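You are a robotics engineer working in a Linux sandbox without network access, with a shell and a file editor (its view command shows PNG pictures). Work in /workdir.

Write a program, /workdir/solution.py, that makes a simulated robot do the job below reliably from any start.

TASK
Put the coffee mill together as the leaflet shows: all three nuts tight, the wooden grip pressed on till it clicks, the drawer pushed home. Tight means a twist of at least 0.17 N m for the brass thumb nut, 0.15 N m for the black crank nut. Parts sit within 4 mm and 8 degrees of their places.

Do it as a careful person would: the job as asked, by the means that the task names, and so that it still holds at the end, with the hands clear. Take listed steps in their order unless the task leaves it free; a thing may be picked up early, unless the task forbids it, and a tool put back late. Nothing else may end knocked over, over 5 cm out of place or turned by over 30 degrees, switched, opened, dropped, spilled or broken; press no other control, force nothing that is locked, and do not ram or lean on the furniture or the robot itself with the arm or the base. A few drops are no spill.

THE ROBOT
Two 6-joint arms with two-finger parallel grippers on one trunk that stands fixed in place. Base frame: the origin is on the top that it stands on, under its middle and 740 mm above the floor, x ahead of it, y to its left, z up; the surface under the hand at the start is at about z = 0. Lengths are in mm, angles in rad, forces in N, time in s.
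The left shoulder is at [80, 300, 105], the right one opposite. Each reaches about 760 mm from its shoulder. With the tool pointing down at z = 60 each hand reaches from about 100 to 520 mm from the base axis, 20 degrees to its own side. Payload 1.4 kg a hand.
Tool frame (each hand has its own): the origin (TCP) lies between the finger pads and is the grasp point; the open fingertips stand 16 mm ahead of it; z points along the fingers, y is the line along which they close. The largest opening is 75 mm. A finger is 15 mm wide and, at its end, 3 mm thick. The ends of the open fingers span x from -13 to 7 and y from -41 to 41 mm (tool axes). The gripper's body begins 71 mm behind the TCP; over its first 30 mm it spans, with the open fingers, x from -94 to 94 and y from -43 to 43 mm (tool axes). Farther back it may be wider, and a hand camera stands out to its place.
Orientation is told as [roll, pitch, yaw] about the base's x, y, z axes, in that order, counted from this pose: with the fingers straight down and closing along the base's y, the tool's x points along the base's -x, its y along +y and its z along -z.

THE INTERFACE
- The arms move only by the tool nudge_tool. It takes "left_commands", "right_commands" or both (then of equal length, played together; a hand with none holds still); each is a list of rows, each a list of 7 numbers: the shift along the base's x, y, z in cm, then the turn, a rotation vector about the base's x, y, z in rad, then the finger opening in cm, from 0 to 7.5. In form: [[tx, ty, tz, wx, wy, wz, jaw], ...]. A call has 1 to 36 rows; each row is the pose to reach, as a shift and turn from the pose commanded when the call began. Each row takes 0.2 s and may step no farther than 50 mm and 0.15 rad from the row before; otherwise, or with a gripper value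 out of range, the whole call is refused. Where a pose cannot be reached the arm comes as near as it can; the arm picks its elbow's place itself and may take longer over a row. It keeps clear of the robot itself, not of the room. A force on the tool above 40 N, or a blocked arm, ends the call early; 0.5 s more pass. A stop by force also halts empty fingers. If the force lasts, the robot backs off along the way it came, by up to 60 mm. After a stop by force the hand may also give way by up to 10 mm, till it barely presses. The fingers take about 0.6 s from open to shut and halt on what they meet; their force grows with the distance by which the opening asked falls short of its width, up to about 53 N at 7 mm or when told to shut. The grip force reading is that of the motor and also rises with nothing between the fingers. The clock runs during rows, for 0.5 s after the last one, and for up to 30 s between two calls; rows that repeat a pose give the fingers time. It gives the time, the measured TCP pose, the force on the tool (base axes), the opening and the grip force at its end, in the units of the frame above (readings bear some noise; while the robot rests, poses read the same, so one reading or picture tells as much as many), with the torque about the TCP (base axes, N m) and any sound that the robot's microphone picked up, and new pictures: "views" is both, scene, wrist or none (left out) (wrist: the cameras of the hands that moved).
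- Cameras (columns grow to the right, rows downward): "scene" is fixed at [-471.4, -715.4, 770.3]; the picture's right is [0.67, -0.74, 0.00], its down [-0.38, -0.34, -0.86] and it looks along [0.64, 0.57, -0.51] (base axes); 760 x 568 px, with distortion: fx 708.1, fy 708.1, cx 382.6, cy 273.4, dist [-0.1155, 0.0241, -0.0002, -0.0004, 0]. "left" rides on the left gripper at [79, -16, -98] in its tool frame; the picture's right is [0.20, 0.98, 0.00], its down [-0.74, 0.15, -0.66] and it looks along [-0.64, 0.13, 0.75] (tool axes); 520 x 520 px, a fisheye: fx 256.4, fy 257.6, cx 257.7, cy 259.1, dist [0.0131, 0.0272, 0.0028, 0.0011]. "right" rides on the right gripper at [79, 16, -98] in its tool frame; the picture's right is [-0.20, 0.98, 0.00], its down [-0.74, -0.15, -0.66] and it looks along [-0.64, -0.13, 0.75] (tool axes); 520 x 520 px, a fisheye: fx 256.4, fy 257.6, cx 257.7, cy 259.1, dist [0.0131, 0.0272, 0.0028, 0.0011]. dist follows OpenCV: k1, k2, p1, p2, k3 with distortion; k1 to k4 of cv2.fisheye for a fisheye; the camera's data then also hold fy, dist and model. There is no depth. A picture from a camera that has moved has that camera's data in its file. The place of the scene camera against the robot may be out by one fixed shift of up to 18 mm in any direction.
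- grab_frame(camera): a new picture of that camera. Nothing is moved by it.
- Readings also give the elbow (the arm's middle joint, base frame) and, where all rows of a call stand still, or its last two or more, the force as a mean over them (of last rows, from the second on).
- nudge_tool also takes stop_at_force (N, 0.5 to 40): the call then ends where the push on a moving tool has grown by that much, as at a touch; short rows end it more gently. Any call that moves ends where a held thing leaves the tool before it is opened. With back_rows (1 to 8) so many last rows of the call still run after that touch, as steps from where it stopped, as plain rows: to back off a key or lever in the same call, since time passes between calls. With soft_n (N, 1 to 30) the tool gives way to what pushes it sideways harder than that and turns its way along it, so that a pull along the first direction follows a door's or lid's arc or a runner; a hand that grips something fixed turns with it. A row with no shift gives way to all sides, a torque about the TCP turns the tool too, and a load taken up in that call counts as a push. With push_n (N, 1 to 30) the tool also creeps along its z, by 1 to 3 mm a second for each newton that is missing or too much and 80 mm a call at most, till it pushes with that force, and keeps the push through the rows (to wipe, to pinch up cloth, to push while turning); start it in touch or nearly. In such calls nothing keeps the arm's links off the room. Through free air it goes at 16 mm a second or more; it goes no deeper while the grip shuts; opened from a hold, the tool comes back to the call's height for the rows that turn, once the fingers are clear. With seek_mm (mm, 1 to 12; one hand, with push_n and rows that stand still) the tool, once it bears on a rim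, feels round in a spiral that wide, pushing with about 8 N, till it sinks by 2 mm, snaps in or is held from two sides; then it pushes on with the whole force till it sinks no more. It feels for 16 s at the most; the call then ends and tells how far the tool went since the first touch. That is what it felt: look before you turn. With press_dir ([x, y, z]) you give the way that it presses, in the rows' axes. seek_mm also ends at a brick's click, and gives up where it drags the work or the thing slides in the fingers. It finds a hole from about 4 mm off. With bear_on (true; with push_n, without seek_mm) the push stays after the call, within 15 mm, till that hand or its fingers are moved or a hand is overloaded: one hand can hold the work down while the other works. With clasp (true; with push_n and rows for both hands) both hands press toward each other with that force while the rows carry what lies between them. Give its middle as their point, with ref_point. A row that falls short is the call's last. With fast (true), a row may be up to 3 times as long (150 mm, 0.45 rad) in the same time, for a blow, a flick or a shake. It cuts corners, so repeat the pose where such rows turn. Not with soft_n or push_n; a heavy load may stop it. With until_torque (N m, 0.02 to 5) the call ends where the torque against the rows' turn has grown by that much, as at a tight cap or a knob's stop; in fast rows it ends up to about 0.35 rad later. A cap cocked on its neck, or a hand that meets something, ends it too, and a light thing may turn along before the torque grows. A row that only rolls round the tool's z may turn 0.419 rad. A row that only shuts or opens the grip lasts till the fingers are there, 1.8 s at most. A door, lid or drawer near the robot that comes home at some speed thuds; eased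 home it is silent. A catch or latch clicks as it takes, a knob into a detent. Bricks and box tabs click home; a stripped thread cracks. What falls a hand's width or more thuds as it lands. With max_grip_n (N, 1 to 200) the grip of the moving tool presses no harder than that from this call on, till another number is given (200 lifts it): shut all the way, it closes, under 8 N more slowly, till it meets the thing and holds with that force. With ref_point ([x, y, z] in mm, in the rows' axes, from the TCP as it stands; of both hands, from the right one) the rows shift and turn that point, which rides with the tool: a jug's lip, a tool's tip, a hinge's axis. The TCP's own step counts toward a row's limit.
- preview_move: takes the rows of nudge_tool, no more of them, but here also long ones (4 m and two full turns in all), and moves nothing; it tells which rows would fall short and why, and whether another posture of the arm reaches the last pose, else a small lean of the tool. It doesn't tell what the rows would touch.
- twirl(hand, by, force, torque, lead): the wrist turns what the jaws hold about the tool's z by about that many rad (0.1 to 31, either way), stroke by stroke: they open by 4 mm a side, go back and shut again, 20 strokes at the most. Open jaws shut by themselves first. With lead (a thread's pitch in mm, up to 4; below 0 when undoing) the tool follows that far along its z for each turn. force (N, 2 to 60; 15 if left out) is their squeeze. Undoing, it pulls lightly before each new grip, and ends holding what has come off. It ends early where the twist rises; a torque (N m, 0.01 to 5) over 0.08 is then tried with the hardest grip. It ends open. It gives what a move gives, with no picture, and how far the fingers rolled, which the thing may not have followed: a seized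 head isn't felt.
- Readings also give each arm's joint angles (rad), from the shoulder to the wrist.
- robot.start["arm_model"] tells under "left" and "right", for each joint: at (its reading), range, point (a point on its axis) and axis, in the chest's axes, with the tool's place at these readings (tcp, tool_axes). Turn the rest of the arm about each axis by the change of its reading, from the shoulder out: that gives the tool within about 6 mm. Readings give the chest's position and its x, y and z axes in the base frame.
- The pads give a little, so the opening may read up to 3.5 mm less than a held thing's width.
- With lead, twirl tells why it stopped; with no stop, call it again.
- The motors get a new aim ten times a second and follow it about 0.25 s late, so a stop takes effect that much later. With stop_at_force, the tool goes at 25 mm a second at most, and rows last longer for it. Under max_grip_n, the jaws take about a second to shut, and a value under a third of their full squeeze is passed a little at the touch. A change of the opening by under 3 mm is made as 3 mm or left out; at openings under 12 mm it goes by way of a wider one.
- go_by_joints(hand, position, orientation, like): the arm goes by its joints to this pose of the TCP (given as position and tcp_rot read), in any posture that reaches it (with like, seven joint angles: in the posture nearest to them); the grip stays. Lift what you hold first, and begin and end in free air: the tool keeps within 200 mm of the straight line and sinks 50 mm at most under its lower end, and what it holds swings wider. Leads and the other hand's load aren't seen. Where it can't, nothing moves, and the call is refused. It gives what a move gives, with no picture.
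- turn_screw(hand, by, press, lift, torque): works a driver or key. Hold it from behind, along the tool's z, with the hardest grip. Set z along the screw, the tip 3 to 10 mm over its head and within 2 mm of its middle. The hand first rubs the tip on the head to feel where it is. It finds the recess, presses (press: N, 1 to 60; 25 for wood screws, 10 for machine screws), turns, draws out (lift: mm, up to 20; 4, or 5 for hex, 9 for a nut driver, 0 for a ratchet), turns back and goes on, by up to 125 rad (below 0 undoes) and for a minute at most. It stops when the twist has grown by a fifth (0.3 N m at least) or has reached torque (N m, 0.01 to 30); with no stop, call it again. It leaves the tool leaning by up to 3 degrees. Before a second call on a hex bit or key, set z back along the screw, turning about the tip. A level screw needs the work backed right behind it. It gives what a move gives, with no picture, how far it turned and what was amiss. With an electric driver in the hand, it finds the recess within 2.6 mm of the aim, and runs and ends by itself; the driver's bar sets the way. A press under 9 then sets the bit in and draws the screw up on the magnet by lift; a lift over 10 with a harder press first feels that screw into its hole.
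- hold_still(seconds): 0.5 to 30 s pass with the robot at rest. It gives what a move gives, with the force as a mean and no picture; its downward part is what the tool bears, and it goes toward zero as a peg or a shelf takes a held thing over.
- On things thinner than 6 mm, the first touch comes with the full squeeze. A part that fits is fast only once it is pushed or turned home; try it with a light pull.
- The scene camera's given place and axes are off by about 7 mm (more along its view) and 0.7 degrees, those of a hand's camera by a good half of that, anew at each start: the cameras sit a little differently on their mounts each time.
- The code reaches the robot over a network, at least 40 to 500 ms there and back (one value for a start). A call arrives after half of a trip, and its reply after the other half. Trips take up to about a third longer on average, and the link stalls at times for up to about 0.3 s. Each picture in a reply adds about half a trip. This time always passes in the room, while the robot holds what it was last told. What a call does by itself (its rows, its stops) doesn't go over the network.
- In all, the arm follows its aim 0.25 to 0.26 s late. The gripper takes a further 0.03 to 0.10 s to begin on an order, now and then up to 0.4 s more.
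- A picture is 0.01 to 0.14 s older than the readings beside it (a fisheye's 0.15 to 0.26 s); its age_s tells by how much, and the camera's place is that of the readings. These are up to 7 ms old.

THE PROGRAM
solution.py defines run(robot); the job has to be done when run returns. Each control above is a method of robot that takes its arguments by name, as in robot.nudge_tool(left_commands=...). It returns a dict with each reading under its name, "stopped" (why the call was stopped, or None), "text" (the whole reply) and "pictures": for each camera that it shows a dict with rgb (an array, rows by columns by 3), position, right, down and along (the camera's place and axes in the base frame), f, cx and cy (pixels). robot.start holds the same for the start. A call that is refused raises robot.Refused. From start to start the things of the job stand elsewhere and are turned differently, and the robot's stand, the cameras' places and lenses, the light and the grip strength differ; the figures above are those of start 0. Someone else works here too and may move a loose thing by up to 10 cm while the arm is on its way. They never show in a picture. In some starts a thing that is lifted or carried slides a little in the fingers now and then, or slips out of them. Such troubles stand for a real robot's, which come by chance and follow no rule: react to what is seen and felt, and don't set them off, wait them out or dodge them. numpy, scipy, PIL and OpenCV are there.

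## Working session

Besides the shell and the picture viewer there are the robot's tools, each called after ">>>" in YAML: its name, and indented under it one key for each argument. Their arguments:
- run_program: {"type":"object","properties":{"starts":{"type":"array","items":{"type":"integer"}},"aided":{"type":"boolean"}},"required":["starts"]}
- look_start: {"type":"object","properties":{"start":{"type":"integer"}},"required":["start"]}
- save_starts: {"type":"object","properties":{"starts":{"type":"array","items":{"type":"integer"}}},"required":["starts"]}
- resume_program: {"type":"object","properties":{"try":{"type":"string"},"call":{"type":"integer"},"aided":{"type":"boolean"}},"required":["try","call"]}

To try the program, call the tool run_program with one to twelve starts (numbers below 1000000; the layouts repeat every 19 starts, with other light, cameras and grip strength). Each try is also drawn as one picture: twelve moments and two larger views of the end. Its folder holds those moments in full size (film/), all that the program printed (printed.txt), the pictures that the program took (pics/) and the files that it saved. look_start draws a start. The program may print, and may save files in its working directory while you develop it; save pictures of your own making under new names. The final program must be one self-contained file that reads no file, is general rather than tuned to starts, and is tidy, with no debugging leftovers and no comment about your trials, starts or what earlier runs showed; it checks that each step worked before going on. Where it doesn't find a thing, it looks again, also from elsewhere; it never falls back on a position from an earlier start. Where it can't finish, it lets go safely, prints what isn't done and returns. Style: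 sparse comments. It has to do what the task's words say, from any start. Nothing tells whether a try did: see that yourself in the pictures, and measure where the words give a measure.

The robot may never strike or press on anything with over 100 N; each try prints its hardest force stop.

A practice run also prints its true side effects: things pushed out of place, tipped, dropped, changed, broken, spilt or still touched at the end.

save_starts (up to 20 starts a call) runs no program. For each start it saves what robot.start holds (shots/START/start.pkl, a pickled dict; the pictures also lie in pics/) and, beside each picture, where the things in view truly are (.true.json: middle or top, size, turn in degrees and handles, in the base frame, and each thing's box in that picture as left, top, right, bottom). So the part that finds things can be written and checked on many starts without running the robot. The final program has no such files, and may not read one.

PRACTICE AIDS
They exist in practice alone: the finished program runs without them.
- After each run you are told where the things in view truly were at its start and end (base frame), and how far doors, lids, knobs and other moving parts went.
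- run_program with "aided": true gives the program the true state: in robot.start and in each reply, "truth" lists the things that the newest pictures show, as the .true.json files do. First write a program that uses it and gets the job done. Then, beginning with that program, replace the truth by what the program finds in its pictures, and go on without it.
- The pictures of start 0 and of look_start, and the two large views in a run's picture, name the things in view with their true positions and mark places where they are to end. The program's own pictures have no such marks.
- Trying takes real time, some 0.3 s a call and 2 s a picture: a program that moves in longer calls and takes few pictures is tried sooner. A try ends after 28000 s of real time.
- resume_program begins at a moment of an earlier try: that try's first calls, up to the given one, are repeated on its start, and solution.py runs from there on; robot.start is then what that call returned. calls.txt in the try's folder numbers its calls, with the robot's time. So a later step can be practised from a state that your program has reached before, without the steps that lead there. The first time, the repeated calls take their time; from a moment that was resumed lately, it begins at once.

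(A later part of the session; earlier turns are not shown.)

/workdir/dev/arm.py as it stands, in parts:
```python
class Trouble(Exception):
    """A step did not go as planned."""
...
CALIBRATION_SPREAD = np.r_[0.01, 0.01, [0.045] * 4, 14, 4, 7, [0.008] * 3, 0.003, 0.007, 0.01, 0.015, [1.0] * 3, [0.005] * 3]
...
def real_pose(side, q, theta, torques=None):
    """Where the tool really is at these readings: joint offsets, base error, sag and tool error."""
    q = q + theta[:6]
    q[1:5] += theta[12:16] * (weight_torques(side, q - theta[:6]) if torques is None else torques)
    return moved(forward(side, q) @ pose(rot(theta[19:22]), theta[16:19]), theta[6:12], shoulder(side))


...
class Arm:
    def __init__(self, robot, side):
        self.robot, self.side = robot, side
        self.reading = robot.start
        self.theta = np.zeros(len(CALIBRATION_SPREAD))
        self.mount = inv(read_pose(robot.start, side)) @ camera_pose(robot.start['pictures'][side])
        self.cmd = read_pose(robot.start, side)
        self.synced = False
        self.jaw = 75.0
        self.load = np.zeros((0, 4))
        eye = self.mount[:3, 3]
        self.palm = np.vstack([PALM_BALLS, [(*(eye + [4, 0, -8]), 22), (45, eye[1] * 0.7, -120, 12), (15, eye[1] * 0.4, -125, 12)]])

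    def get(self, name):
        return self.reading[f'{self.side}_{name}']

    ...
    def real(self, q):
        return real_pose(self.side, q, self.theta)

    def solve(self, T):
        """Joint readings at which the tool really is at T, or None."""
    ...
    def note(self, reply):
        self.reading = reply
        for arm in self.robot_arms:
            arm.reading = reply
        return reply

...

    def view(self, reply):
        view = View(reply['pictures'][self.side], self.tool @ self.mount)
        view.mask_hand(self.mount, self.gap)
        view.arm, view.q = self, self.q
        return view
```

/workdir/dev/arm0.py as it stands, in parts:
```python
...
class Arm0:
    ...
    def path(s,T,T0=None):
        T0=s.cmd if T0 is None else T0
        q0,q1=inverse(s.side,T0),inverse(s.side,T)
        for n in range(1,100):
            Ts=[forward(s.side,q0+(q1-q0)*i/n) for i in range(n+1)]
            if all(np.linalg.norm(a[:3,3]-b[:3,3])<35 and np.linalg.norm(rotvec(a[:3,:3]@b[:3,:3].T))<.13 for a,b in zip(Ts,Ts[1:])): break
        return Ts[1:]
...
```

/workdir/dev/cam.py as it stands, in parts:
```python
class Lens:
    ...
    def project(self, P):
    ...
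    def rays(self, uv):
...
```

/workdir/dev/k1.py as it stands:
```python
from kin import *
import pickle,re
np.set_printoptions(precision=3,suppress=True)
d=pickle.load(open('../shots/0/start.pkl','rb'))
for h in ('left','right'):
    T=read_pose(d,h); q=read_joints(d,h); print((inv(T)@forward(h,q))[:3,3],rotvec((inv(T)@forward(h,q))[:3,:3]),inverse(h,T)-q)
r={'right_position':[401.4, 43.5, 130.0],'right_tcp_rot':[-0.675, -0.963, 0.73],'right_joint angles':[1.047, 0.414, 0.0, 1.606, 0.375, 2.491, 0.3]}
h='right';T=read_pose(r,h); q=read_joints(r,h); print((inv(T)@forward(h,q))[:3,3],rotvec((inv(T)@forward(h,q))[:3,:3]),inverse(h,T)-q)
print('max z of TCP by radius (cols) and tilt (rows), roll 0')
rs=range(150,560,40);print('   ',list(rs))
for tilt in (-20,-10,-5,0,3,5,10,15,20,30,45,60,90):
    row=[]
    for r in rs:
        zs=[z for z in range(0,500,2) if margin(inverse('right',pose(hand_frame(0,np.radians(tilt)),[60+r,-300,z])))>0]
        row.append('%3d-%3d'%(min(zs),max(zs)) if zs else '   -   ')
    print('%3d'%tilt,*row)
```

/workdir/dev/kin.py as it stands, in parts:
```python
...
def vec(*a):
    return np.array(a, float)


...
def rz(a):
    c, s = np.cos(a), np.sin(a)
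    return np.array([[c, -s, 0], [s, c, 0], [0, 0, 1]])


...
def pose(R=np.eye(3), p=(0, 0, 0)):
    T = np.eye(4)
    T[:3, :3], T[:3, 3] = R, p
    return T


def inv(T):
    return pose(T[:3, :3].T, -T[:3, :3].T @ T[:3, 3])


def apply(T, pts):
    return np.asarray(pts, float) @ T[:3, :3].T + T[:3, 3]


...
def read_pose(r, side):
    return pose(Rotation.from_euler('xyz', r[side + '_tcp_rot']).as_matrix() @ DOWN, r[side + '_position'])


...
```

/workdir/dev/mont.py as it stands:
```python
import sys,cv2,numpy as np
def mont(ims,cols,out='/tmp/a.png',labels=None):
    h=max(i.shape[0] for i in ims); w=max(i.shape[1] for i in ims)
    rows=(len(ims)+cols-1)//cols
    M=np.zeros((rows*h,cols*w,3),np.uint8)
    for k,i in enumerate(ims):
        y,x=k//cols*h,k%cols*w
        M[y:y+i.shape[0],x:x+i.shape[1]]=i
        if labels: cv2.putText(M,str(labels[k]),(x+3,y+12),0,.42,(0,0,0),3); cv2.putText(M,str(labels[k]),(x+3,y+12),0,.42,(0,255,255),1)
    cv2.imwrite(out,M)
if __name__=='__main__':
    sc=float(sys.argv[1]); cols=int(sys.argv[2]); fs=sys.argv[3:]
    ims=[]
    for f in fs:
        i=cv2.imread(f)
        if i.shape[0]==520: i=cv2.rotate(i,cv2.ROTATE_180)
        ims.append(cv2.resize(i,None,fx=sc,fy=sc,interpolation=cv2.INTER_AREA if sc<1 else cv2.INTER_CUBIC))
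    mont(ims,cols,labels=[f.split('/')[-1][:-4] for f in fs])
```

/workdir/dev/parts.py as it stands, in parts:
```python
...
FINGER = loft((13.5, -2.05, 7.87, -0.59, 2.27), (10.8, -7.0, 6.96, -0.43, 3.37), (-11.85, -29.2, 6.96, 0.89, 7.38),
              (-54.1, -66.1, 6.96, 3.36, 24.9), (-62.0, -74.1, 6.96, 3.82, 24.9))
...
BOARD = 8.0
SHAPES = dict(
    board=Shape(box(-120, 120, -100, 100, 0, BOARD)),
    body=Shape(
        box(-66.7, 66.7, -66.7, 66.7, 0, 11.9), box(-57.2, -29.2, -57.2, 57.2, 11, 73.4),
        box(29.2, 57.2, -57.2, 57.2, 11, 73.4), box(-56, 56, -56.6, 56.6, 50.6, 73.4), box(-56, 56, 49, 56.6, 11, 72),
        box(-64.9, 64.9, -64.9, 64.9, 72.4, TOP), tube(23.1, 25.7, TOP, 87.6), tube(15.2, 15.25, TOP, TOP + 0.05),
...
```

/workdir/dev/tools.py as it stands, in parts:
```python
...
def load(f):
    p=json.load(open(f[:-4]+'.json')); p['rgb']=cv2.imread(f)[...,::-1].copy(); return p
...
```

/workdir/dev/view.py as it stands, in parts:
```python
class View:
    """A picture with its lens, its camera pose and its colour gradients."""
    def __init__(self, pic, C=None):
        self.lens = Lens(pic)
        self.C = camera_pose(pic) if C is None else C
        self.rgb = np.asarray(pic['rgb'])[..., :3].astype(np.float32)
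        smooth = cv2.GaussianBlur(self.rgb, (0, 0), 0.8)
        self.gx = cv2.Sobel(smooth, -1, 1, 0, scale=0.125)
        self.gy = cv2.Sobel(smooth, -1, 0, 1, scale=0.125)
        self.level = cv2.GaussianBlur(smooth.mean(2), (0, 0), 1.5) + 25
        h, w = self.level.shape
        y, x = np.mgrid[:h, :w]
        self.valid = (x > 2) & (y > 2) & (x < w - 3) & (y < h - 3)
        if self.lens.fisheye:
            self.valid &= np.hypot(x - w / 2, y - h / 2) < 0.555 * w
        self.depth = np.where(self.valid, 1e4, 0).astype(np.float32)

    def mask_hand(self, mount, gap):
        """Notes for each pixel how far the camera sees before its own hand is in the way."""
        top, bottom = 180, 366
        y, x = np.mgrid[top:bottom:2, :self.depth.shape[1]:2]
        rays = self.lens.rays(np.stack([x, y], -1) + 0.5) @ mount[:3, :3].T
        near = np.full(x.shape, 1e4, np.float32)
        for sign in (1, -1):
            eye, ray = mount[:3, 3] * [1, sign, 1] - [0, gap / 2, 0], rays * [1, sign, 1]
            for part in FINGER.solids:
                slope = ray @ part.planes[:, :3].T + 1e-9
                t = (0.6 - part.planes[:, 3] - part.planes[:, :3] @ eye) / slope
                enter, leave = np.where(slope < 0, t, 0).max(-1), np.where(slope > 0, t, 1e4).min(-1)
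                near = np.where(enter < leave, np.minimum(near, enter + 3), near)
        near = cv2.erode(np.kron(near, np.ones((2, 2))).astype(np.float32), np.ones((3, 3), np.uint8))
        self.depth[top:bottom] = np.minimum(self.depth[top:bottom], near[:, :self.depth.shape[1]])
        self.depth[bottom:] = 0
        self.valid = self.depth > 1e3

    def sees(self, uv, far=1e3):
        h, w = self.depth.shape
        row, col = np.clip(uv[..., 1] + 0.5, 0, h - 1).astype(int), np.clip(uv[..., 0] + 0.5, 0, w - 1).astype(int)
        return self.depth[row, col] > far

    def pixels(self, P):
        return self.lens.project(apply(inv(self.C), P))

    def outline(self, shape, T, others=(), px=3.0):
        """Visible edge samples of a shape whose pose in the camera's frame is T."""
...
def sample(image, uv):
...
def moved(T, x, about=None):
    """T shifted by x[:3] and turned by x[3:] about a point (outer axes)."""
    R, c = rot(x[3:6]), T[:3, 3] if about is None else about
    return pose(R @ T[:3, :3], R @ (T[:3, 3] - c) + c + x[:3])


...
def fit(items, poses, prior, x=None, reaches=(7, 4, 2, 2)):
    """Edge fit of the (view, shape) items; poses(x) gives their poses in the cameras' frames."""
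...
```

```bash
cd /workdir
python - <<'E'
import pickle,json
st,out=pickle.load(open('runs/008_start954/log.pkl','rb'))
print(list(st.keys()))
print(json.dumps(st['truth'])[:1800])
print({k:(v if k!='rgb' else v.shape) for k,v in out[0][1]['pictures']['right'].items()})
E
cat dev/fb.py dev/wb.py; du -sh runs
```

```text
['stopped', 'text', 'clock', 'left_position', 'left_tcp_rot', 'left_contact_force', 'left_torque', 'left_finger_gap', 'left_gripper_force', 'left_joint angles', 'left_elbow', 'right_position', 'right_tcp_rot', 'right_contact_force', 'right_torque', 'right_finger_gap', 'right_gripper_force', 'right_joint angles', 'right_elbow', 'chest position', 'chest axes', 'truth', 'pictures', 'arm_model']
[{"name": "coffee mill body", "centre": [331.0, 137.0, 49.0], "size": [135.0, 135.0, 97.0], "yaw": -88.0, "tilt": 0, "foot_top_z": [0.0, 97.0]}, {"name": "ring burr", "centre": [227.0, 265.0, 15.0], "size": [44.0, 44.0, 16.0], "yaw": 41.0, "tilt": 23, "foot_top_z": [-4.0, 35.0]}, {"name": "burr spindle", "centre": [280.0, 345.0, 64.0], "size": [27.0, 27.0, 111.0], "yaw": -90.0, "tilt": 0, "foot_top_z": [8.0, 119.0]}, {"name": "copper hopper", "centre": [463.0, 236.0, 30.0], "size": [155.0, 61.0, 52.0], "yaw": -93.0, "tilt": 8, "foot_top_z": [-1.0, 60.0]}, {"name": "spindle bush", "centre": [385.0, -25.0, 17.0], "size": [24.0, 24.0, 17.0], "yaw": -90.0, "tilt": 0, "foot_top_z": [8.0, 25.0]}, {"name": "hopper cover", "centre": [327.0, -60.0, 15.0], "size": [61.0, 61.0, 13.0], "yaw": -90.0, "tilt": 0, "foot_top_z": [8.0, 21.0]}, {"name": "mill crank", "centre": [412.0, -114.0, 21.0], "size": [104.0, 20.0, 29.0], "yaw": -84.0, "tilt": 3, "foot_top_z": [4.0, 38.0]}, {"name": "brass washer", "centre": [330.0, -195.0, 18.0], "size": [22.0, 21.0, 3.0], "yaw": -90.0, "tilt":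 0, "foot_top_z": [16.0, 19.0]}, {"name": "grounds drawer", "centre": [303.0, 422.0, 31.0], "size": [76.0, 123.0, 46.0], "yaw": -90.0, "tilt": 0, "foot_top_z": [8.0, 54.0]}, {"name": "brass thumb nut", "centre": [231.0, -33.0, 18.0], "size": [25.0, 25.0, 19.0], "yaw": 101.0, "tilt": 0, "foot_top_z": [8.0, 27.0]}, {"name": "brass thumb nut", "centre": [429.0, -14.0, 18.0], "size": [25.0, 25.0, 19.0], "yaw": -133.0, "tilt": 0, "foot_top_z": [8.0, 27.0]}, {"name": "black crank nut", "centre": [263.0, -185.0, 20.0], "size": [28.0, 28.0, 24.0], "yaw": 146.0, "tilt": 0, "foot_top_z": [8.0, 32.0]}, {"name": "wooden crank grip", "centre": [350.0, 17.0, 18.0], "size": [29.0, 29.0, 36.0], "yaw": 59.0, "tilt": 53, "foot
{'position': array([ 250.4, -280.7,  276.8]), 'right': array([0.2028, 0.9778, 0.0529]), 'down': array([ 0.5688, -0.1616,  0.8065]), 'along': array([ 0.7971, -0.1334, -0.5889]), 'f': 256.4, 'cx': 257.7, 'cy': 259.1, 'fy': 257.6, 'dist': array([0.0131, 0.0272, 0.0028, 0.0011]), 'model': 'fisheye', 'age_s': 0.244, 'rgb': (520, 520, 3)}
from ba import *
def ff(p): return f_finger(p,1)
b=BA({'finger':PAR['finger']},{'finger':ff}); 
MIR=np.diag([1.,-1,1,1])
views=[]
def add(key,r,h):
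    p=r['pictures'][h]; v=View(p); v.valid[372:]=False; M=inv(read_pose(r,h))@camera_pose(p); g=r[h+'_finger_gap']
    b.block(key,[3,2,3,.007,.007,.007])
    for U in (pose(p=(0,g/2,0)),pose(p=(0,-g/2,0))@MIR):
        b.items.append((v,'finger',[key],lambda x,M=M,U=U:inv(moved(M,x))@U))
    views.append((v,key,h,M))
for s in range(19):
    d=pickle.load(open(f'../shots/{s}/start.pkl','rb'))
    for h in('left','right'): add((s,h),d,h)
for s in (0,3,16):
    for e in pickle.load(open(f'../runs/005_start{s}/log.pkl','rb')):
        if e.get('tag')=='finger' and e['r'][e['side']+'_finger_gap']>10: add((s,e['side']),e['r'],e['side'])
for r in (12,8,5): print(b.step(r))
b.free={'finger':list(PAR['finger'])}
for r in (8,6,5,4,3,3,2,2,2): print(b.step(r))
b.report()
X={h:np.array([x for k,x in b.x.items() if k[1]==h]) for h in('left','right')}
for h in X: print(h,X[h].mean(0),X[h].std(0)*[1,1,1,57,57,57])
print(b.score.reshape(-1,2).mean(1))
print(np.sqrt(np.diag(b.cov))[b.idx[(1,'left')]],np.sqrt(np.diag(b.cov))[b.idx[(0,'left')]])
S=b.shapes()['finger']; ims=[]
for i in (1,7,40,43):
    v=views[i][0]; v.rgb=255*(v.rgb/255)**.6
    ims.append(draw(v,[(S,v.C@b.T(it)) for it in b.items if it[0] is v],centre=apply(v.C@inv(views[i][3]),vec(0,0,-10)),half=65,size=700)[130:600])
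mont(ims,2)
pickle.dump((b.PAR,b.x),open('finger.pkl','wb'))
from ba import *
b=BA(PAR,FUN); S={k:FUN[k](PAR[k]) for k in FUN}
GR={0:-100}
def objects(s,L):
    things={}
    for t in [t for c in ('scene','left','right') for t in json.load(open(f'../shots/{s}/pics/000_{c}.true.json'))['things']]+[t for e in L[:45] for t in e['r'].get('truth',[])]:
        if t['name'] in KIND: things.setdefault((t['name'],round(t['centre'][0]/8)),t)
    objs=[]
    for t in things.values():
        k=KIND[t['name']]; sh=S[k]; R=rz(np.radians(t['yaw']))
        if t['tilt']==180: R=R@rx(np.pi)
        elif k=='grip' and s==0: R=rz(np.radians(-100))@ry(np.radians(78))
        elif t['tilt']>15: continue
        if k=='drawer' and t['tilt']>0: continue
        c=np.array(t['centre'],float)
        if k=='board': c[2]=4
        T=pose(R,c-R@sh.middle)
        if t['tilt']==0 and k!='crank': T[2,3]=t['foot_top_z'][0]
        exact=k=='board' and t['centre'][0]%10==0
        sig=[.02,.02,.01,1e-4,1e-4,1e-4] if exact else [.3,.3,.01,1e-4,1e-4,.005] if k in('board','body','ring','cover','nut','cap','washer') and t['tilt']==0 else [.3,.3,.3,1e-4,1e-4,1e-4] if k in('bush','nut') else [1,1,1,.03,.03,.02] if k=='crank' else [2,2,2,.05,.05,.2] if k=='grip' else [.3,.3,.01,.01,.01,.01] if k=='spindle' else [1,1,.01,1e-4,1e-4,.01]
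        objs.append((k,T,sig))
        if k=='spindle': objs.append(('cup',pose(p=[*c[:2],0]),[.3,.3,.01,1e-4,1e-4,1e-4]))
    return objs
def coarse(v,O):
    best=None
    for x0 in ([0]*6,):
      for roll in (0,-.04,.04):
        C=moved(v.C,np.r_[0,0,0,v.C[:3,2]*roll])
        ls=[v.outline(s,inv(C)@T,px=7) for s,T in O if s in (S['board'],S['body'],S['cover'],S['ring'],S['nut'],S['cap'])]
        uv=np.vstack([l.uv[l.kind==2] for l in ls]); n=np.vstack([l.normal[l.kind==2] for l in ls])
        if len(uv)<20: return None,0
        g=np.stack(np.meshgrid(*[np.arange(-36,37,2.)]*2),-1).reshape(-1,2)
        U=uv[None]+g[:,None]; sc=(v.across(U,n[None])[1]*v.sees(U)).mean(1)
        sc=cv2.GaussianBlur(sc.reshape(37,37),(0,0),.8).ravel(); k=sc.argmax()
        c=uv.mean(0); w=np.cross(v.lens.rays(c+g[k]),v.lens.rays(c))
        C=C@pose(rot(w))
        f=fit([(v,s) for s,T in O],lambda x:[inv(moved(C,x))@T for s,T in O],[8,8,8,.04,.04,.04],reaches=(12,7,4,2))
        q=(f.score*f.seen).sum()/f.seen.sum()
        if best is None or q>best[1]: best=(moved(C,f.x),q)
        if q>.45: break
    return best
if __name__=='__main__':
  data=[]
  for s,run in ((0,'004_start0'),(0,'005_start0'),(3,'005_start3'),(16,'005_start16')):
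    L=pickle.load(open(f'../runs/{run}/log.pkl','rb')); objs=objects(s,L)
    for i,e in enumerate(L):
        if e.get('tag','finger') in('finger','hand','home'): continue
        h=e['side']; p=e['r']['pictures'][h]; Tr=read_pose(e['r'],h); M=moved(inv(Tr)@camera_pose(p),FX[(s,h)])
        v=View(p,Tr@M); v.mask_hand(M,75)
        C,q=coarse(v,[(S[k],T) for k,T,_ in objs if k in('board','body','cover','ring','nut','cap','bush','washer','drawer','hopper')])
        if C is not None: data.append(dict(s=s,run=run,i=i,h=h,M=M,C=C,q=q,Tr=Tr,qj=read_joints(e['r'],h),cmd=e['cmd'],tag=e['tag']))
    print(run,np.array([d['q'] for d in data if d['run']==run]))
  pickle.dump(data,open('wb0.pkl','wb'))
851M	runs
```

```bash
cd /workdir; python dev/mont.py 0.6 6 runs/00[789]_start*/pics/008_right.png | head; ls runs/00[789]_start*/pics/008_right.png | wc -l
```

```text
19
```

View /tmp/a.png

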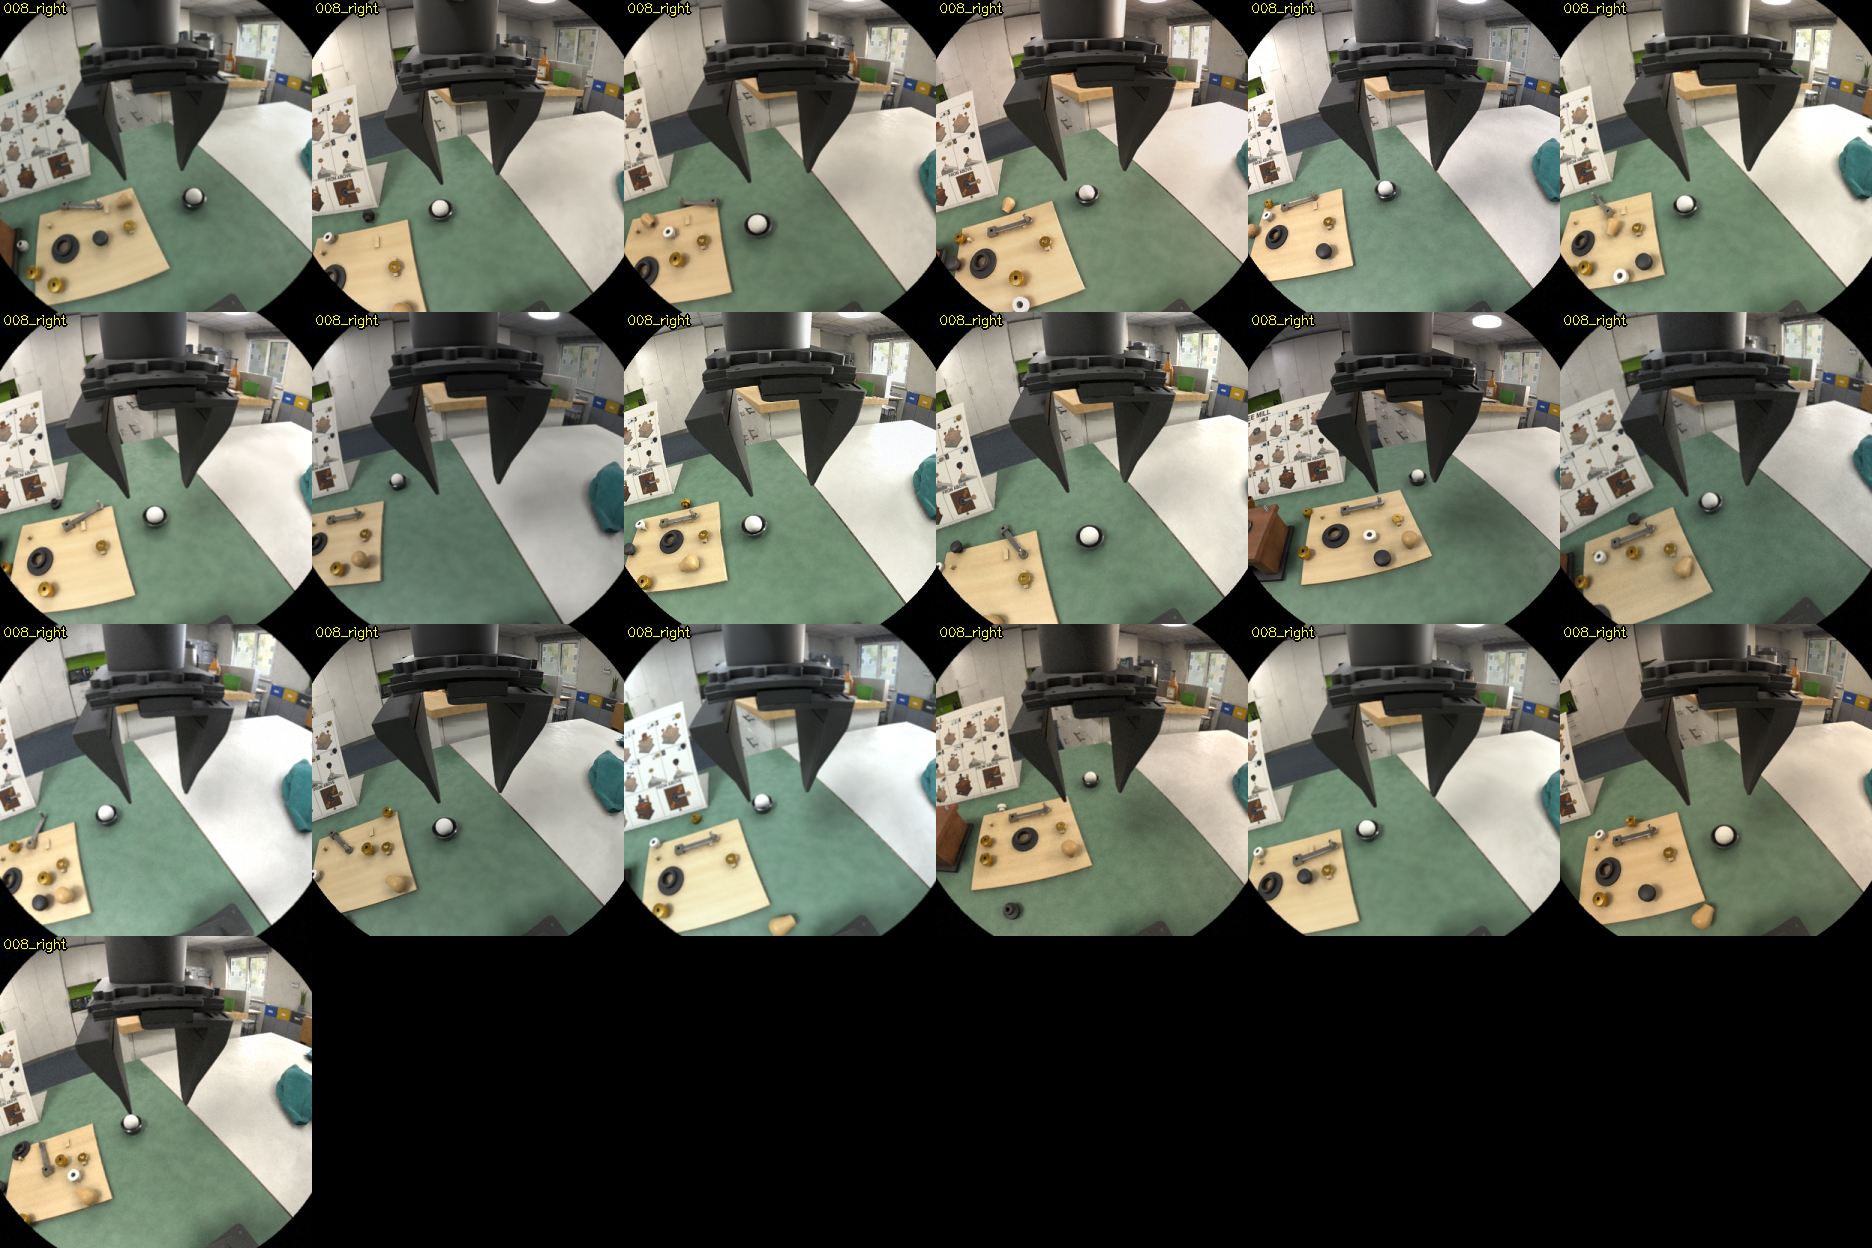

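```bash
cd /workdir/dev; df -h /workdir | tail -1; mkdir -p old; mv t[0-9]*.py k0.py k1.py ex1.py ex2.py ex3.py arm0.py old/ ; cat > off.py <<'E'
import json,pickle,glob,sys,os,time
D=os.path.dirname(os.path.abspath(__file__))
MODULES=[m for m in open(D+'/modules.txt').read().split() if os.path.exists(f'{D}/{m}.py')]
for _m in MODULES: exec(compile(open(f'{D}/{_m}.py').read(),f'{D}/{_m}.py','exec'))
from mont import mont
np.set_printoptions(precision=2,suppress=True,linewidth=170)
cv2.setNumThreads(1)
LOGS={int(f.split('start')[1].split('/')[0])%19:f for f in glob.glob(D+'/../runs/00[789]_start*/log.pkl')}
KIND={'coffee mill body':'body','ring burr':'ring','burr spindle':'spindle','copper hopper':'hopper','spindle bush':'bush','hopper cover':'cover','mill crank':'crank','brass washer':'washer','grounds drawer':'drawer','brass thumb nut':'nut','black crank nut':'cap','wooden crank grip':'grip','burr board':'burr board','crank board':'crank board','coffee mill leaflet':'leaflet','small ball dish':'dish'}
class Fake:
    Refused=ValueError
    def __init__(s,start): s.start=start
def truths(replies):
    out={}
    for r in replies:
        for t in r.get('truth',[]):
            if t['name'] in KIND and not any(np.hypot(*(np.array(u['centre'])-t['centre'])[:2])<8 for u in out.get(KIND[t['name']],[])): out.setdefault(KIND[t['name']],[]).append(t)
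    return out
def draw(view,objs,centre=None,half=None,size=520,gamma=1):
    C=view.C; Ts=[(s,inv(C)@T) for s,T in objs]
    if centre is None: c=vec(view.rgb.shape[1]/2,view.rgb.shape[0]/2); hp=c[0]
    else:
        c=view.lens.project(apply(inv(C),centre)); hp=half*view.lens.f[0]/np.linalg.norm(centre-C[:3,3])
    k=size/2/hp*(-1 if view.lens.fisheye else 1)
    A=np.array([[k,0,size/2-k*c[0]],[0,k,size/2-k*c[1]]])
    im=cv2.warpAffine((255*np.clip(view.rgb[...,::-1]/255,0,1)**gamma).astype(np.uint8),A,(size,size),flags=cv2.INTER_CUBIC)
    w=2 if abs(k)>2.5 else 1
    for s,T in Ts:
        l=view.outline(s,T,Ts)
        for (u,v),kd in zip(l.uv@A[:,:2].T+A[:,2],l.kind):
            if 0<=u<size-1 and 0<=v<size-1: im[int(v):int(v)+w,int(u):int(u)+w]=(255,0,255) if kd==2 else (255,255,0)
    return im
E
echo "kin cam solids view parts arm calib find plan job" > modules.txt
cat > t1.py <<'E'
from off import *
for L in (0,7,11,14):
    st,out=pickle.load(open(LOGS[L],'rb')); print(L)
    for side,r in out[::2]:
        v=View(r['pictures'][side]); v.mask_hand(inv(read_pose(r,side))@v.C,r[side+'_finger_gap'])
        uv=np.stack(np.meshgrid(np.arange(0,520,4),np.arange(0,520,4)),-1).reshape(-1,2)
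        d=v.lens.rays(uv)@v.C[:3,:3].T; P=v.C[:3,3]+d*(-v.C[2,3]/d[:,2:])
        ok=v.valid[uv[:,1],uv[:,0]]&(d[:,2]<0)&(P[:,0]>40)&(P[:,0]<540)&(abs(P[:,1]-50)<500)
        c=v.rgb[uv[ok,1],uv[ok,0]]; g=(c[:,1]>1.1*c[:,0])&(c[:,1]>30); w=(c[:,0]>1.25*c[:,2])&(c[:,1]>.75*c[:,0])&(c[:,0]>c[:,1])&(c[:,1]>np.median(c[g,1]))
        t=np.median(c[g],0); b=np.median(c[w],0); print(side,g.mean().round(2),t,np.log(t/t[1]),w.mean().round(2),b,np.log(b/t),np.median(v.rgb[450:500,240:280],(0,1)))
E
python t1.py
```

```text
/dev/vda        252G  2.3G   79G   3% /
0
right 0.54 [108. 135. 112.] [-0.22  0.   -0.19] 0.28 [215. 191. 147.] [0.69 0.35 0.27] [50. 49. 47.]
right 0.48 [108. 135. 113.] [-0.22  0.   -0.18] 0.33 [219. 196. 152.] [0.71 0.37 0.3 ] [37. 38. 37.]
right 0.39 [ 86. 110.  91.] [-0.25  0.   -0.19] 0.18 [185. 165. 124.] [0.77 0.41 0.31] [69. 69. 65.]
right 0.52 [102. 128. 109.] [-0.23  0.   -0.16] 0.23 [191. 171. 129.] [0.63 0.29 0.17] [85. 84. 80.]
right 0.5 [ 98. 123. 103.] [-0.23  0.   -0.18] 0.32 [209. 188. 148.] [0.76 0.42 0.36] [85. 84. 81.]
left 0.49 [104. 126. 102.] [-0.19  0.   -0.21] 0.19 [176.  152.5 111. ] [0.53 0.19 0.08] [38. 37. 34.]
left 0.4 [ 83. 101.  80.] [-0.2   0.   -0.23] 0.3 [181. 159. 117.] [0.78 0.45 0.38] [50. 48. 43.]
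left 0.38 [ 83. 102.  81.] [-0.21  0.   -0.23] 0.09 [167. 144. 113.] [0.7  0.34 0.33] [28. 27. 24.]
left 0.44 [ 96. 117.  93.] [-0.2   0.   -0.23] 0.22 [205. 180. 134.] [0.76 0.43 0.37] [43. 42. 38.]
7
right 0.7 [ 97. 122. 104.] [-0.23  0.   -0.16] 0.18 [207. 183. 144.] [0.76 0.41 0.33] [27. 27. 27.]
right 0.71 [ 93. 117. 100.] [-0.23  0.   -0.16] 0.16 [205. 181. 143.] [0.79 0.44 0.36] [29. 29. 29.]
right 0.38 [ 89. 110.  95.] [-0.21  0.   -0.15] 0.32 [207. 183. 144.] [0.84 0.51 0.42] [34. 34. 33.]
right 0.67 [ 98. 122. 105.] [-0.22  0.   -0.15] 0.16 [200. 176. 139.] [0.71 0.37 0.28] [42. 42. 41.]
right 0.78 [ 97. 120. 104.] [-0.21  0.   -0.14] 0.14 [200. 179. 144.] [0.72 0.4  0.33] [43. 43. 42.]
left 0.53 [102. 121. 105.] [-0.17  0.   -0.14] 0.13 [180. 153. 121.] [0.57 0.23 0.14] [26. 25. 25.]
left 0.37 [ 84. 101.  87.] [-0.18  0.   -0.15] 0.22 [192. 163. 127.] [0.83 0.48 0.38] [27. 26. 26.]
left 0.46 [103. 124. 106.] [-0.19  0.   -0.16] 0.2 [177. 151. 116.] [0.54 0.2  0.09] [35. 34. 32.]
left 0.54 [ 93. 112.  95.] [-0.19  0.   -0.16] 0.11 [172. 147. 114.] [0.61 0.27 0.18] [42. 40. 39.]
11
right 0.54 [ 87. 110.  92.] [-0.23  0.   -0.18] 0.26 [182. 161. 125.] [0.74 0.38 0.31] [38. 37. 35.]
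right 0.51 [ 84. 106.  89.] [-0.23  0.   -0.17] 0.3 [175. 156. 121.] [0.73 0.39 0.31] [31. 31. 31.]
right 0.29 [69. 88. 73.] [-0.24  0.   -0.19] 0.26 [155.  137.5 104. ] [0.81 0.45 0.35] [55. 54. 51.]
right 0.56 [ 93. 116. 100.] [-0.22  0.   -0.15] 0.23 [171. 152. 116.] [0.61 0.27 0.15] [85. 82. 78.]
right 0.5 [ 85. 108.  91.] [-0.24  0.   -0.17] 0.3 [189. 169. 135.] [0.8  0.45 0.39] [87. 85. 80.]
left 0.46 [ 92. 114.  99.] [-0.21  0.   -0.14] 0.19 [162. 142. 110.] [0.57 0.22 0.11] [29. 28. 28.]
left 0.3 [71. 88. 75.] [-0.21  0.   -0.16] 0.3 [171. 152. 121.] [0.88 0.55 0.48] [39. 38. 36.]
left 0.28 [ 99. 121. 103.] [-0.2   0.   -0.16] 0.08 [206. 182. 146.] [0.73 0.41 0.35] [31. 31. 28.]
left 0.48 [ 94. 116.  99.] [-0.21  0.   -0.16] 0.11 [203. 182. 150.] [0.77 0.45 0.42] [40. 39. 38.]
14
right 0.59 [113. 147. 127.] [-0.26  0.   -0.15] 0.17 [228. 215. 171.] [0.7  0.38 0.3 ] [47. 48. 47.]
right 0.5 [112. 145. 126.] [-0.26  0.   -0.14] 0.23 [229. 217. 174.] [0.72 0.4  0.32] [49. 52. 53.]
right 0.42 [105.  136.5 118. ] [-0.26  0.   -0.15] 0.18 [224. 208. 165.] [0.76 0.42 0.34] [66. 66. 65.]
right 0.54 [133. 169. 150.] [-0.24  0.   -0.12] 0.23 [217. 201. 162.] [0.49 0.17 0.08] [90. 89. 88.]
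right 0.52 [117. 150. 132.] [-0.25  0.   -0.13] 0.09 [237. 223. 181.] [0.71 0.4  0.32] [88. 87. 86.]
left 0.41 [130. 149. 126.] [-0.14  0.   -0.17] 0.16 [213. 178. 137.] [0.49 0.18 0.08] [37. 34. 33.]
left 0.37 [101. 116.  96.] [-0.14  0.   -0.19] 0.32 [239. 203. 161.] [0.86 0.56 0.52] [45. 40. 38.]
left 0.31 [129. 151. 123.] [-0.16  0.   -0.21] 0.08 [250. 210. 163.] [0.66 0.33 0.28] [43. 40. 36.]
left 0.47 [115. 133. 110.] [-0.15  0.   -0.19] 0.11 [250.  215.  172.5] [0.78 0.48 0.45] [46. 42. 40.]
```

```bash
cd /workdir/dev; python - <<'E'
import re
s=open('view.py').read()
s=s.replace('''        self.depth = np.where(self.valid, 1e4, 0).astype(np.float32)

''','''        self.depth = np.where(self.valid, 1e4, 0).astype(np.float32)
        self.depth[372:] = 0
        self.log = np.log(smooth + 4)

    def on_plane(self, uv, z):
        rays = self.lens.rays(uv) @ self.C[:3, :3].T
        return self.C[:3, 3] + rays * (z - self.C[2, 3]) / np.minimum(rays[..., 2:], -1e-3)

    def balance(self, table):
        """Sets the colours against that of the table top, which it measures if enough of it is in view."""
        uv = np.argwhere(self.valid[::5, ::5])[:, ::-1] * 5
        x, y, _ = self.on_plane(uv, 0).T
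        colour = self.log[uv[:, 1], uv[:, 0]][(np.abs(x - 290) < 290) & (np.abs(y) < 600)]
        green = colour[(colour[:, 1] - colour[:, 0] > 0.09) & (colour[:, 1] > 3.9)]
        if len(green) > 250:
            table = np.median(green[green[:, 1] > np.percentile(green[:, 1], 30)], 0)
        r, g, b = (self.log - np.float32(table)).transpose(2, 0, 1)
        self.colour = np.dstack([r - g, b - g, g])
        return table

''')
open('view.py','w').write(s)
s=open('arm.py').read()
s=s[:s.index('    def view(self, reply):')]+'''    def view(self, reply):
        view = View(reply['pictures'][self.side], self.tool @ self.mount)
        view.arm, view.q, view.gap = self, self.q, self.gap
        return view

    def prepare(self, view):
        view.C = self.real(view.q) @ self.mount
        view.mask_hand(self.mount, view.gap)
        self.table = view.balance(self.table)
        return view
'''
s=s.replace("        self.jaw = 75.0\n","        self.jaw = 75.0\n        self.table = np.log([102, 125, 106])\n")
open('arm.py','w').write(s)
E
cat > calib.py <<'E'
def fit_mount(arm, views):
    """Finds the camera's place on the hand from the outlines of the fingers."""
    mirror = np.diag([1.0, -1, 1, 1])
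    fingers = [M @ pose(p=(0, view.gap / 2, 0)) for view in views for M in (np.eye(4), mirror)]
    found = fit([(view, FINGER) for view in views for _ in range(2)], lambda x: [inv(moved(arm.mount, x)) @ U for U in fingers],
                [3, 2, 3, 0.007, 0.007, 0.007], reaches=(14, 10, 7, 5, 3, 2, 2))
    arm.mount = moved(arm.mount, found.x)
    return found


def is_table(view):
    red, blue, _ = view.colour.transpose(2, 0, 1)
    return view.valid & (np.abs(red) < 0.11) & (np.abs(blue) < 0.12)


def is_board(view):
    red, blue, light = view.colour.transpose(2, 0, 1)
    return view.valid & (np.abs(red - 0.34) < 0.09) & (np.abs(blue + 0.1) < 0.11) & (light > -0.25)


def flat(x, y, yaw, z=0.0):
    return pose(rz(yaw), (x, y, z))


def rough_boards(views):
    """The two boards' places (x, y, yaw) by colour alone."""
    cell = 5.0
    grid = np.stack(np.meshgrid(np.arange(-40, 620, cell), np.arange(-600, 700, cell), [BOARD], indexing='ij'), -1)[:, :, 0]
    votes, count = np.zeros((2, *grid.shape[:2]), np.float32)
    for view in views:
        uv = view.pixels(grid)
        weight = view.sees(uv) * (300 / np.linalg.norm(grid - view.C[:3, 3], axis=2)) ** 3
        wood, table = (sample(mask.astype(np.float32), uv) for mask in (is_board(view), is_table(view)))
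        votes += weight * (wood - table)
        count += weight
    votes /= count + 0.3
    around = np.stack(np.meshgrid(*[np.arange(-32, 33) * cell] * 2, indexing='ij'), -1)
    boards = []
    for _ in range(2):
        best = []
        for yaw in np.arange(-np.pi, 0, 0.06):
            inside = (np.abs(around @ rz(yaw)[:2, :2]) < [120, 100]).all(-1).astype(np.float32)
            score = cv2.filter2D(votes, -1, inside / inside.sum(), borderType=cv2.BORDER_CONSTANT)
            best.append((score.max(), *grid.reshape(-1, 3)[score.argmax(), :2], yaw))
        score, *place = max(best)
        if score < 0.15:
            raise Trouble('the two boards were not found')
        votes[(np.abs(apply(inv(flat(*place)), grid)[..., :2]) < [130, 110]).all(-1)] = -1
        boards.append(place)
    return np.array(boards)


def cameras(views, arms, x):
    n = len(CALIBRATION_SPREAD)
    theta = {arm: x[k * n:(k + 1) * n] for k, arm in enumerate(arms)}
    return [real_pose(view.arm.side, view.q, theta[view.arm]) @ view.arm.mount for view in views]


def adopt(views, arms, x):
    for arm, theta in zip(arms, np.split(x[:len(arms) * len(CALIBRATION_SPREAD)], len(arms))):
        arm.theta = theta
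    for view, C in zip(views, cameras(views, arms, x)):
        view.C = C


def rough_calibration(views, arms):
    """Brings the borders between wood and table, as all views see them, onto two rectangles."""
    boards, rays, square = rough_boards(views), [], np.ones((5, 5), np.uint8)
    for view in views:
        wood, table = (cv2.morphologyEx(m.astype(np.uint8), cv2.MORPH_OPEN, square) for m in (is_board(view), is_table(view)))
        uv = np.argwhere(cv2.dilate(wood, square) & cv2.dilate(table, square))[::12, ::-1]
        rays.append(view.lens.rays(uv[np.linalg.norm(view.on_plane(uv, 4) - view.C[:3, 3], axis=1) < 520]))

    def misses(x):
        rims = [flat(*place) for place in boards + x[-6:].reshape(2, 3)]
        found = []
        for C, ray in zip(cameras(views, arms, x), rays):
            d = ray @ C[:3, :3].T
            far = (5 - C[2, 3]) / d[:, 2]
            off = np.array([(np.abs(apply(inv(T), C[:3, 3] + d * far[:, None])[:, :2]) - [120, 100]).max(1) for T in rims])
            found.append(off.min(0) * 300 / far)
        return np.concatenate(found)

    spread_ = np.r_[np.tile(CALIBRATION_SPREAD, len(arms)), [30, 30, 0.15] * 2]
    x = np.zeros(len(spread_))
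    for width in np.geomspace(30, 3, 12):
        r = misses(x)
        J = np.array([misses(x + 1e-4 * e) - r for e in np.diag(spread_)]).T / 1e-4
        w = 0.05 / (width ** 2 * (1 + (r / width) ** 2) ** 2)
        x -= spread_ * np.linalg.solve(J.T @ (J * w[:, None]) + np.eye(len(x)), J.T @ (w * r) + x / spread_)
    adopt(views, arms, x)
    return [flat(*place) for place in boards + x[-6:].reshape(2, 3)]


def calibrate(views, arms, marks, reaches):
    """Edge fit of both arms' errors and of the landmarks, given as (shape, pose); returns their new poses."""
    def places(x):
        return [moved(T, (dx, dy, 0, 0, 0, yaw)) for (_, T), (dx, dy, yaw) in zip(marks, x[-3 * len(marks):].reshape(-1, 3))]

    def poses(x):
        Ts = places(x)
        return [Ci @ T for Ci in map(inv, cameras(views, arms, x)) for T in Ts]

    prior = np.r_[np.tile(CALIBRATION_SPREAD, len(arms)), [15, 15, 0.1] * len(marks)]
    start = np.r_[np.concatenate([arm.theta for arm in arms]), [0] * 3 * len(marks)]
    found = fit([(view, shape) for view in views for shape, _ in marks], poses, prior * 0.4, start, reaches)
    adopt(views, arms, found.x)
    return places(found.x), found
E
cat > t2.py <<'E'
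from off import *
def survey(L):
    st,out=pickle.load(open(LOGS[L],'rb')); robot=Fake(st); arms=[Arm(robot,s) for s in('right','left')]; views=[]
    for a in arms:
        a.robot_arms=arms; mine=[]
        for side,r in [(a.side,st)]+out:
            if side==a.side: a.note(r); mine.append(a.view(r))
        a.m0=a.mount; a.mf=fit_mount(a,mine[:7]); views+=[a.prepare(v) for v in mine]
    tr=truths([st]+[r for _,r in out]+[dict(truth=t) for c in('scene','left','right') for t in [json.load(open(f'../shots/{L}/pics/000_{c}.true.json'))['things']]])
    return arms,views,tr
if __name__=='__main__':
  for L in map(int,sys.argv[1:]):
    t0=time.time(); arms,views,tr=survey(L); t1=time.time()
    B=rough_calibration(views,arms); t2=time.time()
    B,f=calibrate(views,arms,[(SHAPES['board'],T) for T in B],(8,5,3,2)); t3=time.time()
    print(L,'mount',[a.mf.score.mean().round(2) for a in arms],'boards',[np.r_[T[:2,3],np.degrees(np.arctan2(T[1,0],T[0,0]))].round(1) for T in B],[tr[k][0]['centre'][:2] for k in('burr board','crank board')],'t %.1f %.1f %.1f'%(t1-t0,t2-t1,t3-t2))
    print('   ',((f.score*f.seen).reshape(-1,2).sum(1)/(1+f.seen.reshape(-1,2).sum(1))*100).astype(int))
    if len(sys.argv)==2: mont([draw(v,[(SHAPES['board'],T) for T in B])[200:] for v in views],4)
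E
OMP_NUM_THREADS=1 python t2.py 0
```

```text
0 mount [np.float64(0.68), np.float64(0.69)] boards [array([ 273.1, -212.3,  -89.8]), array([270.8, 253.2, -89.7])] [[280.0, 250.0], [280.0, -210.0]] t 2.0 4.1 1.2
    [71 66 62 82 72 40 21 52 52 59 48 70 70 65 53 44 43 47 52 53]
```

```bash
cd /workdir/dev; export OMP_NUM_THREADS=1; (python t2.py 1 2 3 4 5 6 7 8 9 > /tmp/o1 2>&1 &  python t2.py 10 11 12 13 14 15 16 17 18 > /tmp/o2 2>&1; wait); cat /tmp/o1 /tmp/o2 | sed 's/np.float64//g; s/array//g' | cut -c1-170
```

```text
1 mount [(0.65), (0.68)] boards [([ 228. , -112.6,  -90. ]), ([226.6, 352.8, -89.7])] [[230.0, 350.0], [230.0, -110.0]] t 2.4 4.3 1.2
    [82 70 67 91 86 45 36 69 65 48 74 61 71 54 45 80 53 55 51 54]
2 mount [(0.68), (0.72)] boards [([ 277.3, -112.7,  -89.8]), ([275. , 354.1, -89.8])] [[280.0, 350.0], [280.0, -110.0]] t 2.5 4.3 1.3
    [61 56 58 80 67 40 37 51 57 54 54 45 62 65 48 71 50 61 57 47]
3 mount [(0.71), (0.66)] boards [([274.4, 306.4, -89.3]), ([ 279.6, -159.1,  -89.4])] [[280.0, 300.0], [280.0, -160.0]] t 2.0 3.6 1.0
    [83 72 71 88 84 43 32 47 48 52 50 70 61 63 55 54 31 49 45 31]
4 mount [(0.72), (0.68)] boards [([321.8, 355.7, -89.5]), ([ 325.4, -110.2,  -89.7])] [[330.0, 350.0], [330.0, -110.0]] t 1.6 3.5 1.1
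    [62 49 45 85 80 44 36 46 41 50 55 54 48 70 34 58 43 57 53 50]
5 mount [(0.75), (0.68)] boards [([ 332. , -115.4,  -91.9]), ([333.6, 354.5, -89.7])] [[330.0, 350.0], [326.0, -114.0]] t 1.6 3.6 1.1
    [71 73 57 78 79 47 45 51 56 54 63 51 42 61 47 68 49 57 49 44]
6 mount [(0.66), (0.67)] boards [([ 276.3, -165.5,  -90.2]), ([286. , 302.1, -89.1])] [[289.0, 300.0], [280.0, -160.0]] t 1.6 3.6 1.1
    [74 70 71 80 81 37 36 49 61 62 60 74 70 73 53 70 51 64 62 56]
7 mount [(0.72), (0.62)] boards [([330.3, 401.1, -89.6]), ([332.4, -64. , -89.8])] [[330.0, 400.0], [330.0, -60.0]] t 1.6 3.1 0.8
    [59 71 62 90 78 39 48 43 62 55 32 39 27 54 42 72 60 53 66 43]
8 mount [(0.71), (0.64)] boards [([337.5, 352.6, -89.9]), ([ 337.8, -113.3,  -90. ])] [[330.0, 350.0], [330.0, -110.0]] t 1.3 2.8 0.8
    [75 69 56 91 88 49 37 53 51 56 62 66 43 67 52 67 55 52 54 38]
9 mount [(0.7), (0.66)] boards [([ 228.3, -111.6,  -90. ]), ([227.6, 353.4, -89.9])] [[230.0, 350.0], [230.0, -110.0]] t 1.4 3.0 0.9
    [69 58 53 90 83 56 30 56 54 44 60 55 64 51 52 67 53 56 45 52]
10 mount [(0.73), (0.66)] boards [([328.3, 200. , -89.7]), ([ 330.3, -262.9,  -89.9])] [[330.0, 200.0], [330.0, -260.0]] t 2.4 4.5 1.3
    [83 68 67 74 73 41 46 43 45 41 44 72 56 67 56 46 48 50 49 51]
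11 mount [(0.68), (0.6)] boards [([276.9, 303.3, -90. ]), ([ 282.7, -158.1,  -90.1])] [[280.0, 300.0], [286.0, -160.0]] t 2.6 4.4 1.3
    [70 70 73 86 79 43 42 53 54 59 66 71 69 77 57 39 39 53 52 51]
12 mount [(0.65), (0.67)] boards [([272.8, -60.1, -89.9]), ([271.5, 405.8, -89.8])] [[280.0, 400.0], [280.0, -60.0]] t 1.9 4.3 1.2
    [51 74 66 85 58 56 53 67 65 41 58 50 52 65 42 66 68 65 73 50]
13 mount [(0.77), (0.72)] boards [([ 333.2, -109.1,  -88.9]), ([332.1, 355.2, -89.9])] [[330.0, 350.0], [330.0, -109.0]] t 1.8 3.9 1.3
    [55 53 59 84 63 37 39 49 45 42 57 54 52 71 43 65 45 48 40 54]
14 mount [(0.7), (0.66)] boards [([ 276.6, -161.1,  -90.1]), ([281. , 307.2, -89.3])] [[284.0, 301.0], [280.0, -160.0]] t 2.0 4.3 1.3
    [66 58 71 81 81 40 37 54 49 53 73 72 61 73 53 71 49 57 56 48]
15 mount [(0.65), (0.65)] boards [([ 329.7, -218.9,  -90.3]), ([331.5, 250.4, -90.2])] [[330.0, 250.0], [330.0, -210.0]] t 1.9 4.5 1.3
    [79 74 68 79 82 57 43 49 47 70 84 76 67 77 74 65 53 61 58 66]
16 mount [(0.69), (0.72)] boards [([ 287.2, -113.4,  -90. ]), ([291.6, 357.3, -90.8])] [[285.0, 354.0], [280.0, -110.0]] t 1.9 4.4 1.3
    [77 74 62 85 80 39 33 51 53 49 49 52 59 59 44 76 58 58 58 47]
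17 mount [(0.72), (0.66)] boards [([ 273.2, -162.6,  -89.8]), ([286.9, 307.8, -91. ])] [[296.0, 303.0], [280.0, -160.0]] t 2.0 4.4 1.3
    [70 60 73 75 78 29 36 56 55 58 52 72 62 63 43 64 44 55 60 52]
18 mount [(0.68), (0.63)] boards [([ 328.7, -117.1,  -89.7]), ([326.3, 354. , -89.9])] [[330.0, 350.0], [332.0, -115.0]] t 1.9 4.3 1.3
    [66 71 54 82 69 37 27 48 43 44 47 50 42 68 33 55 51 58 45 39]
```

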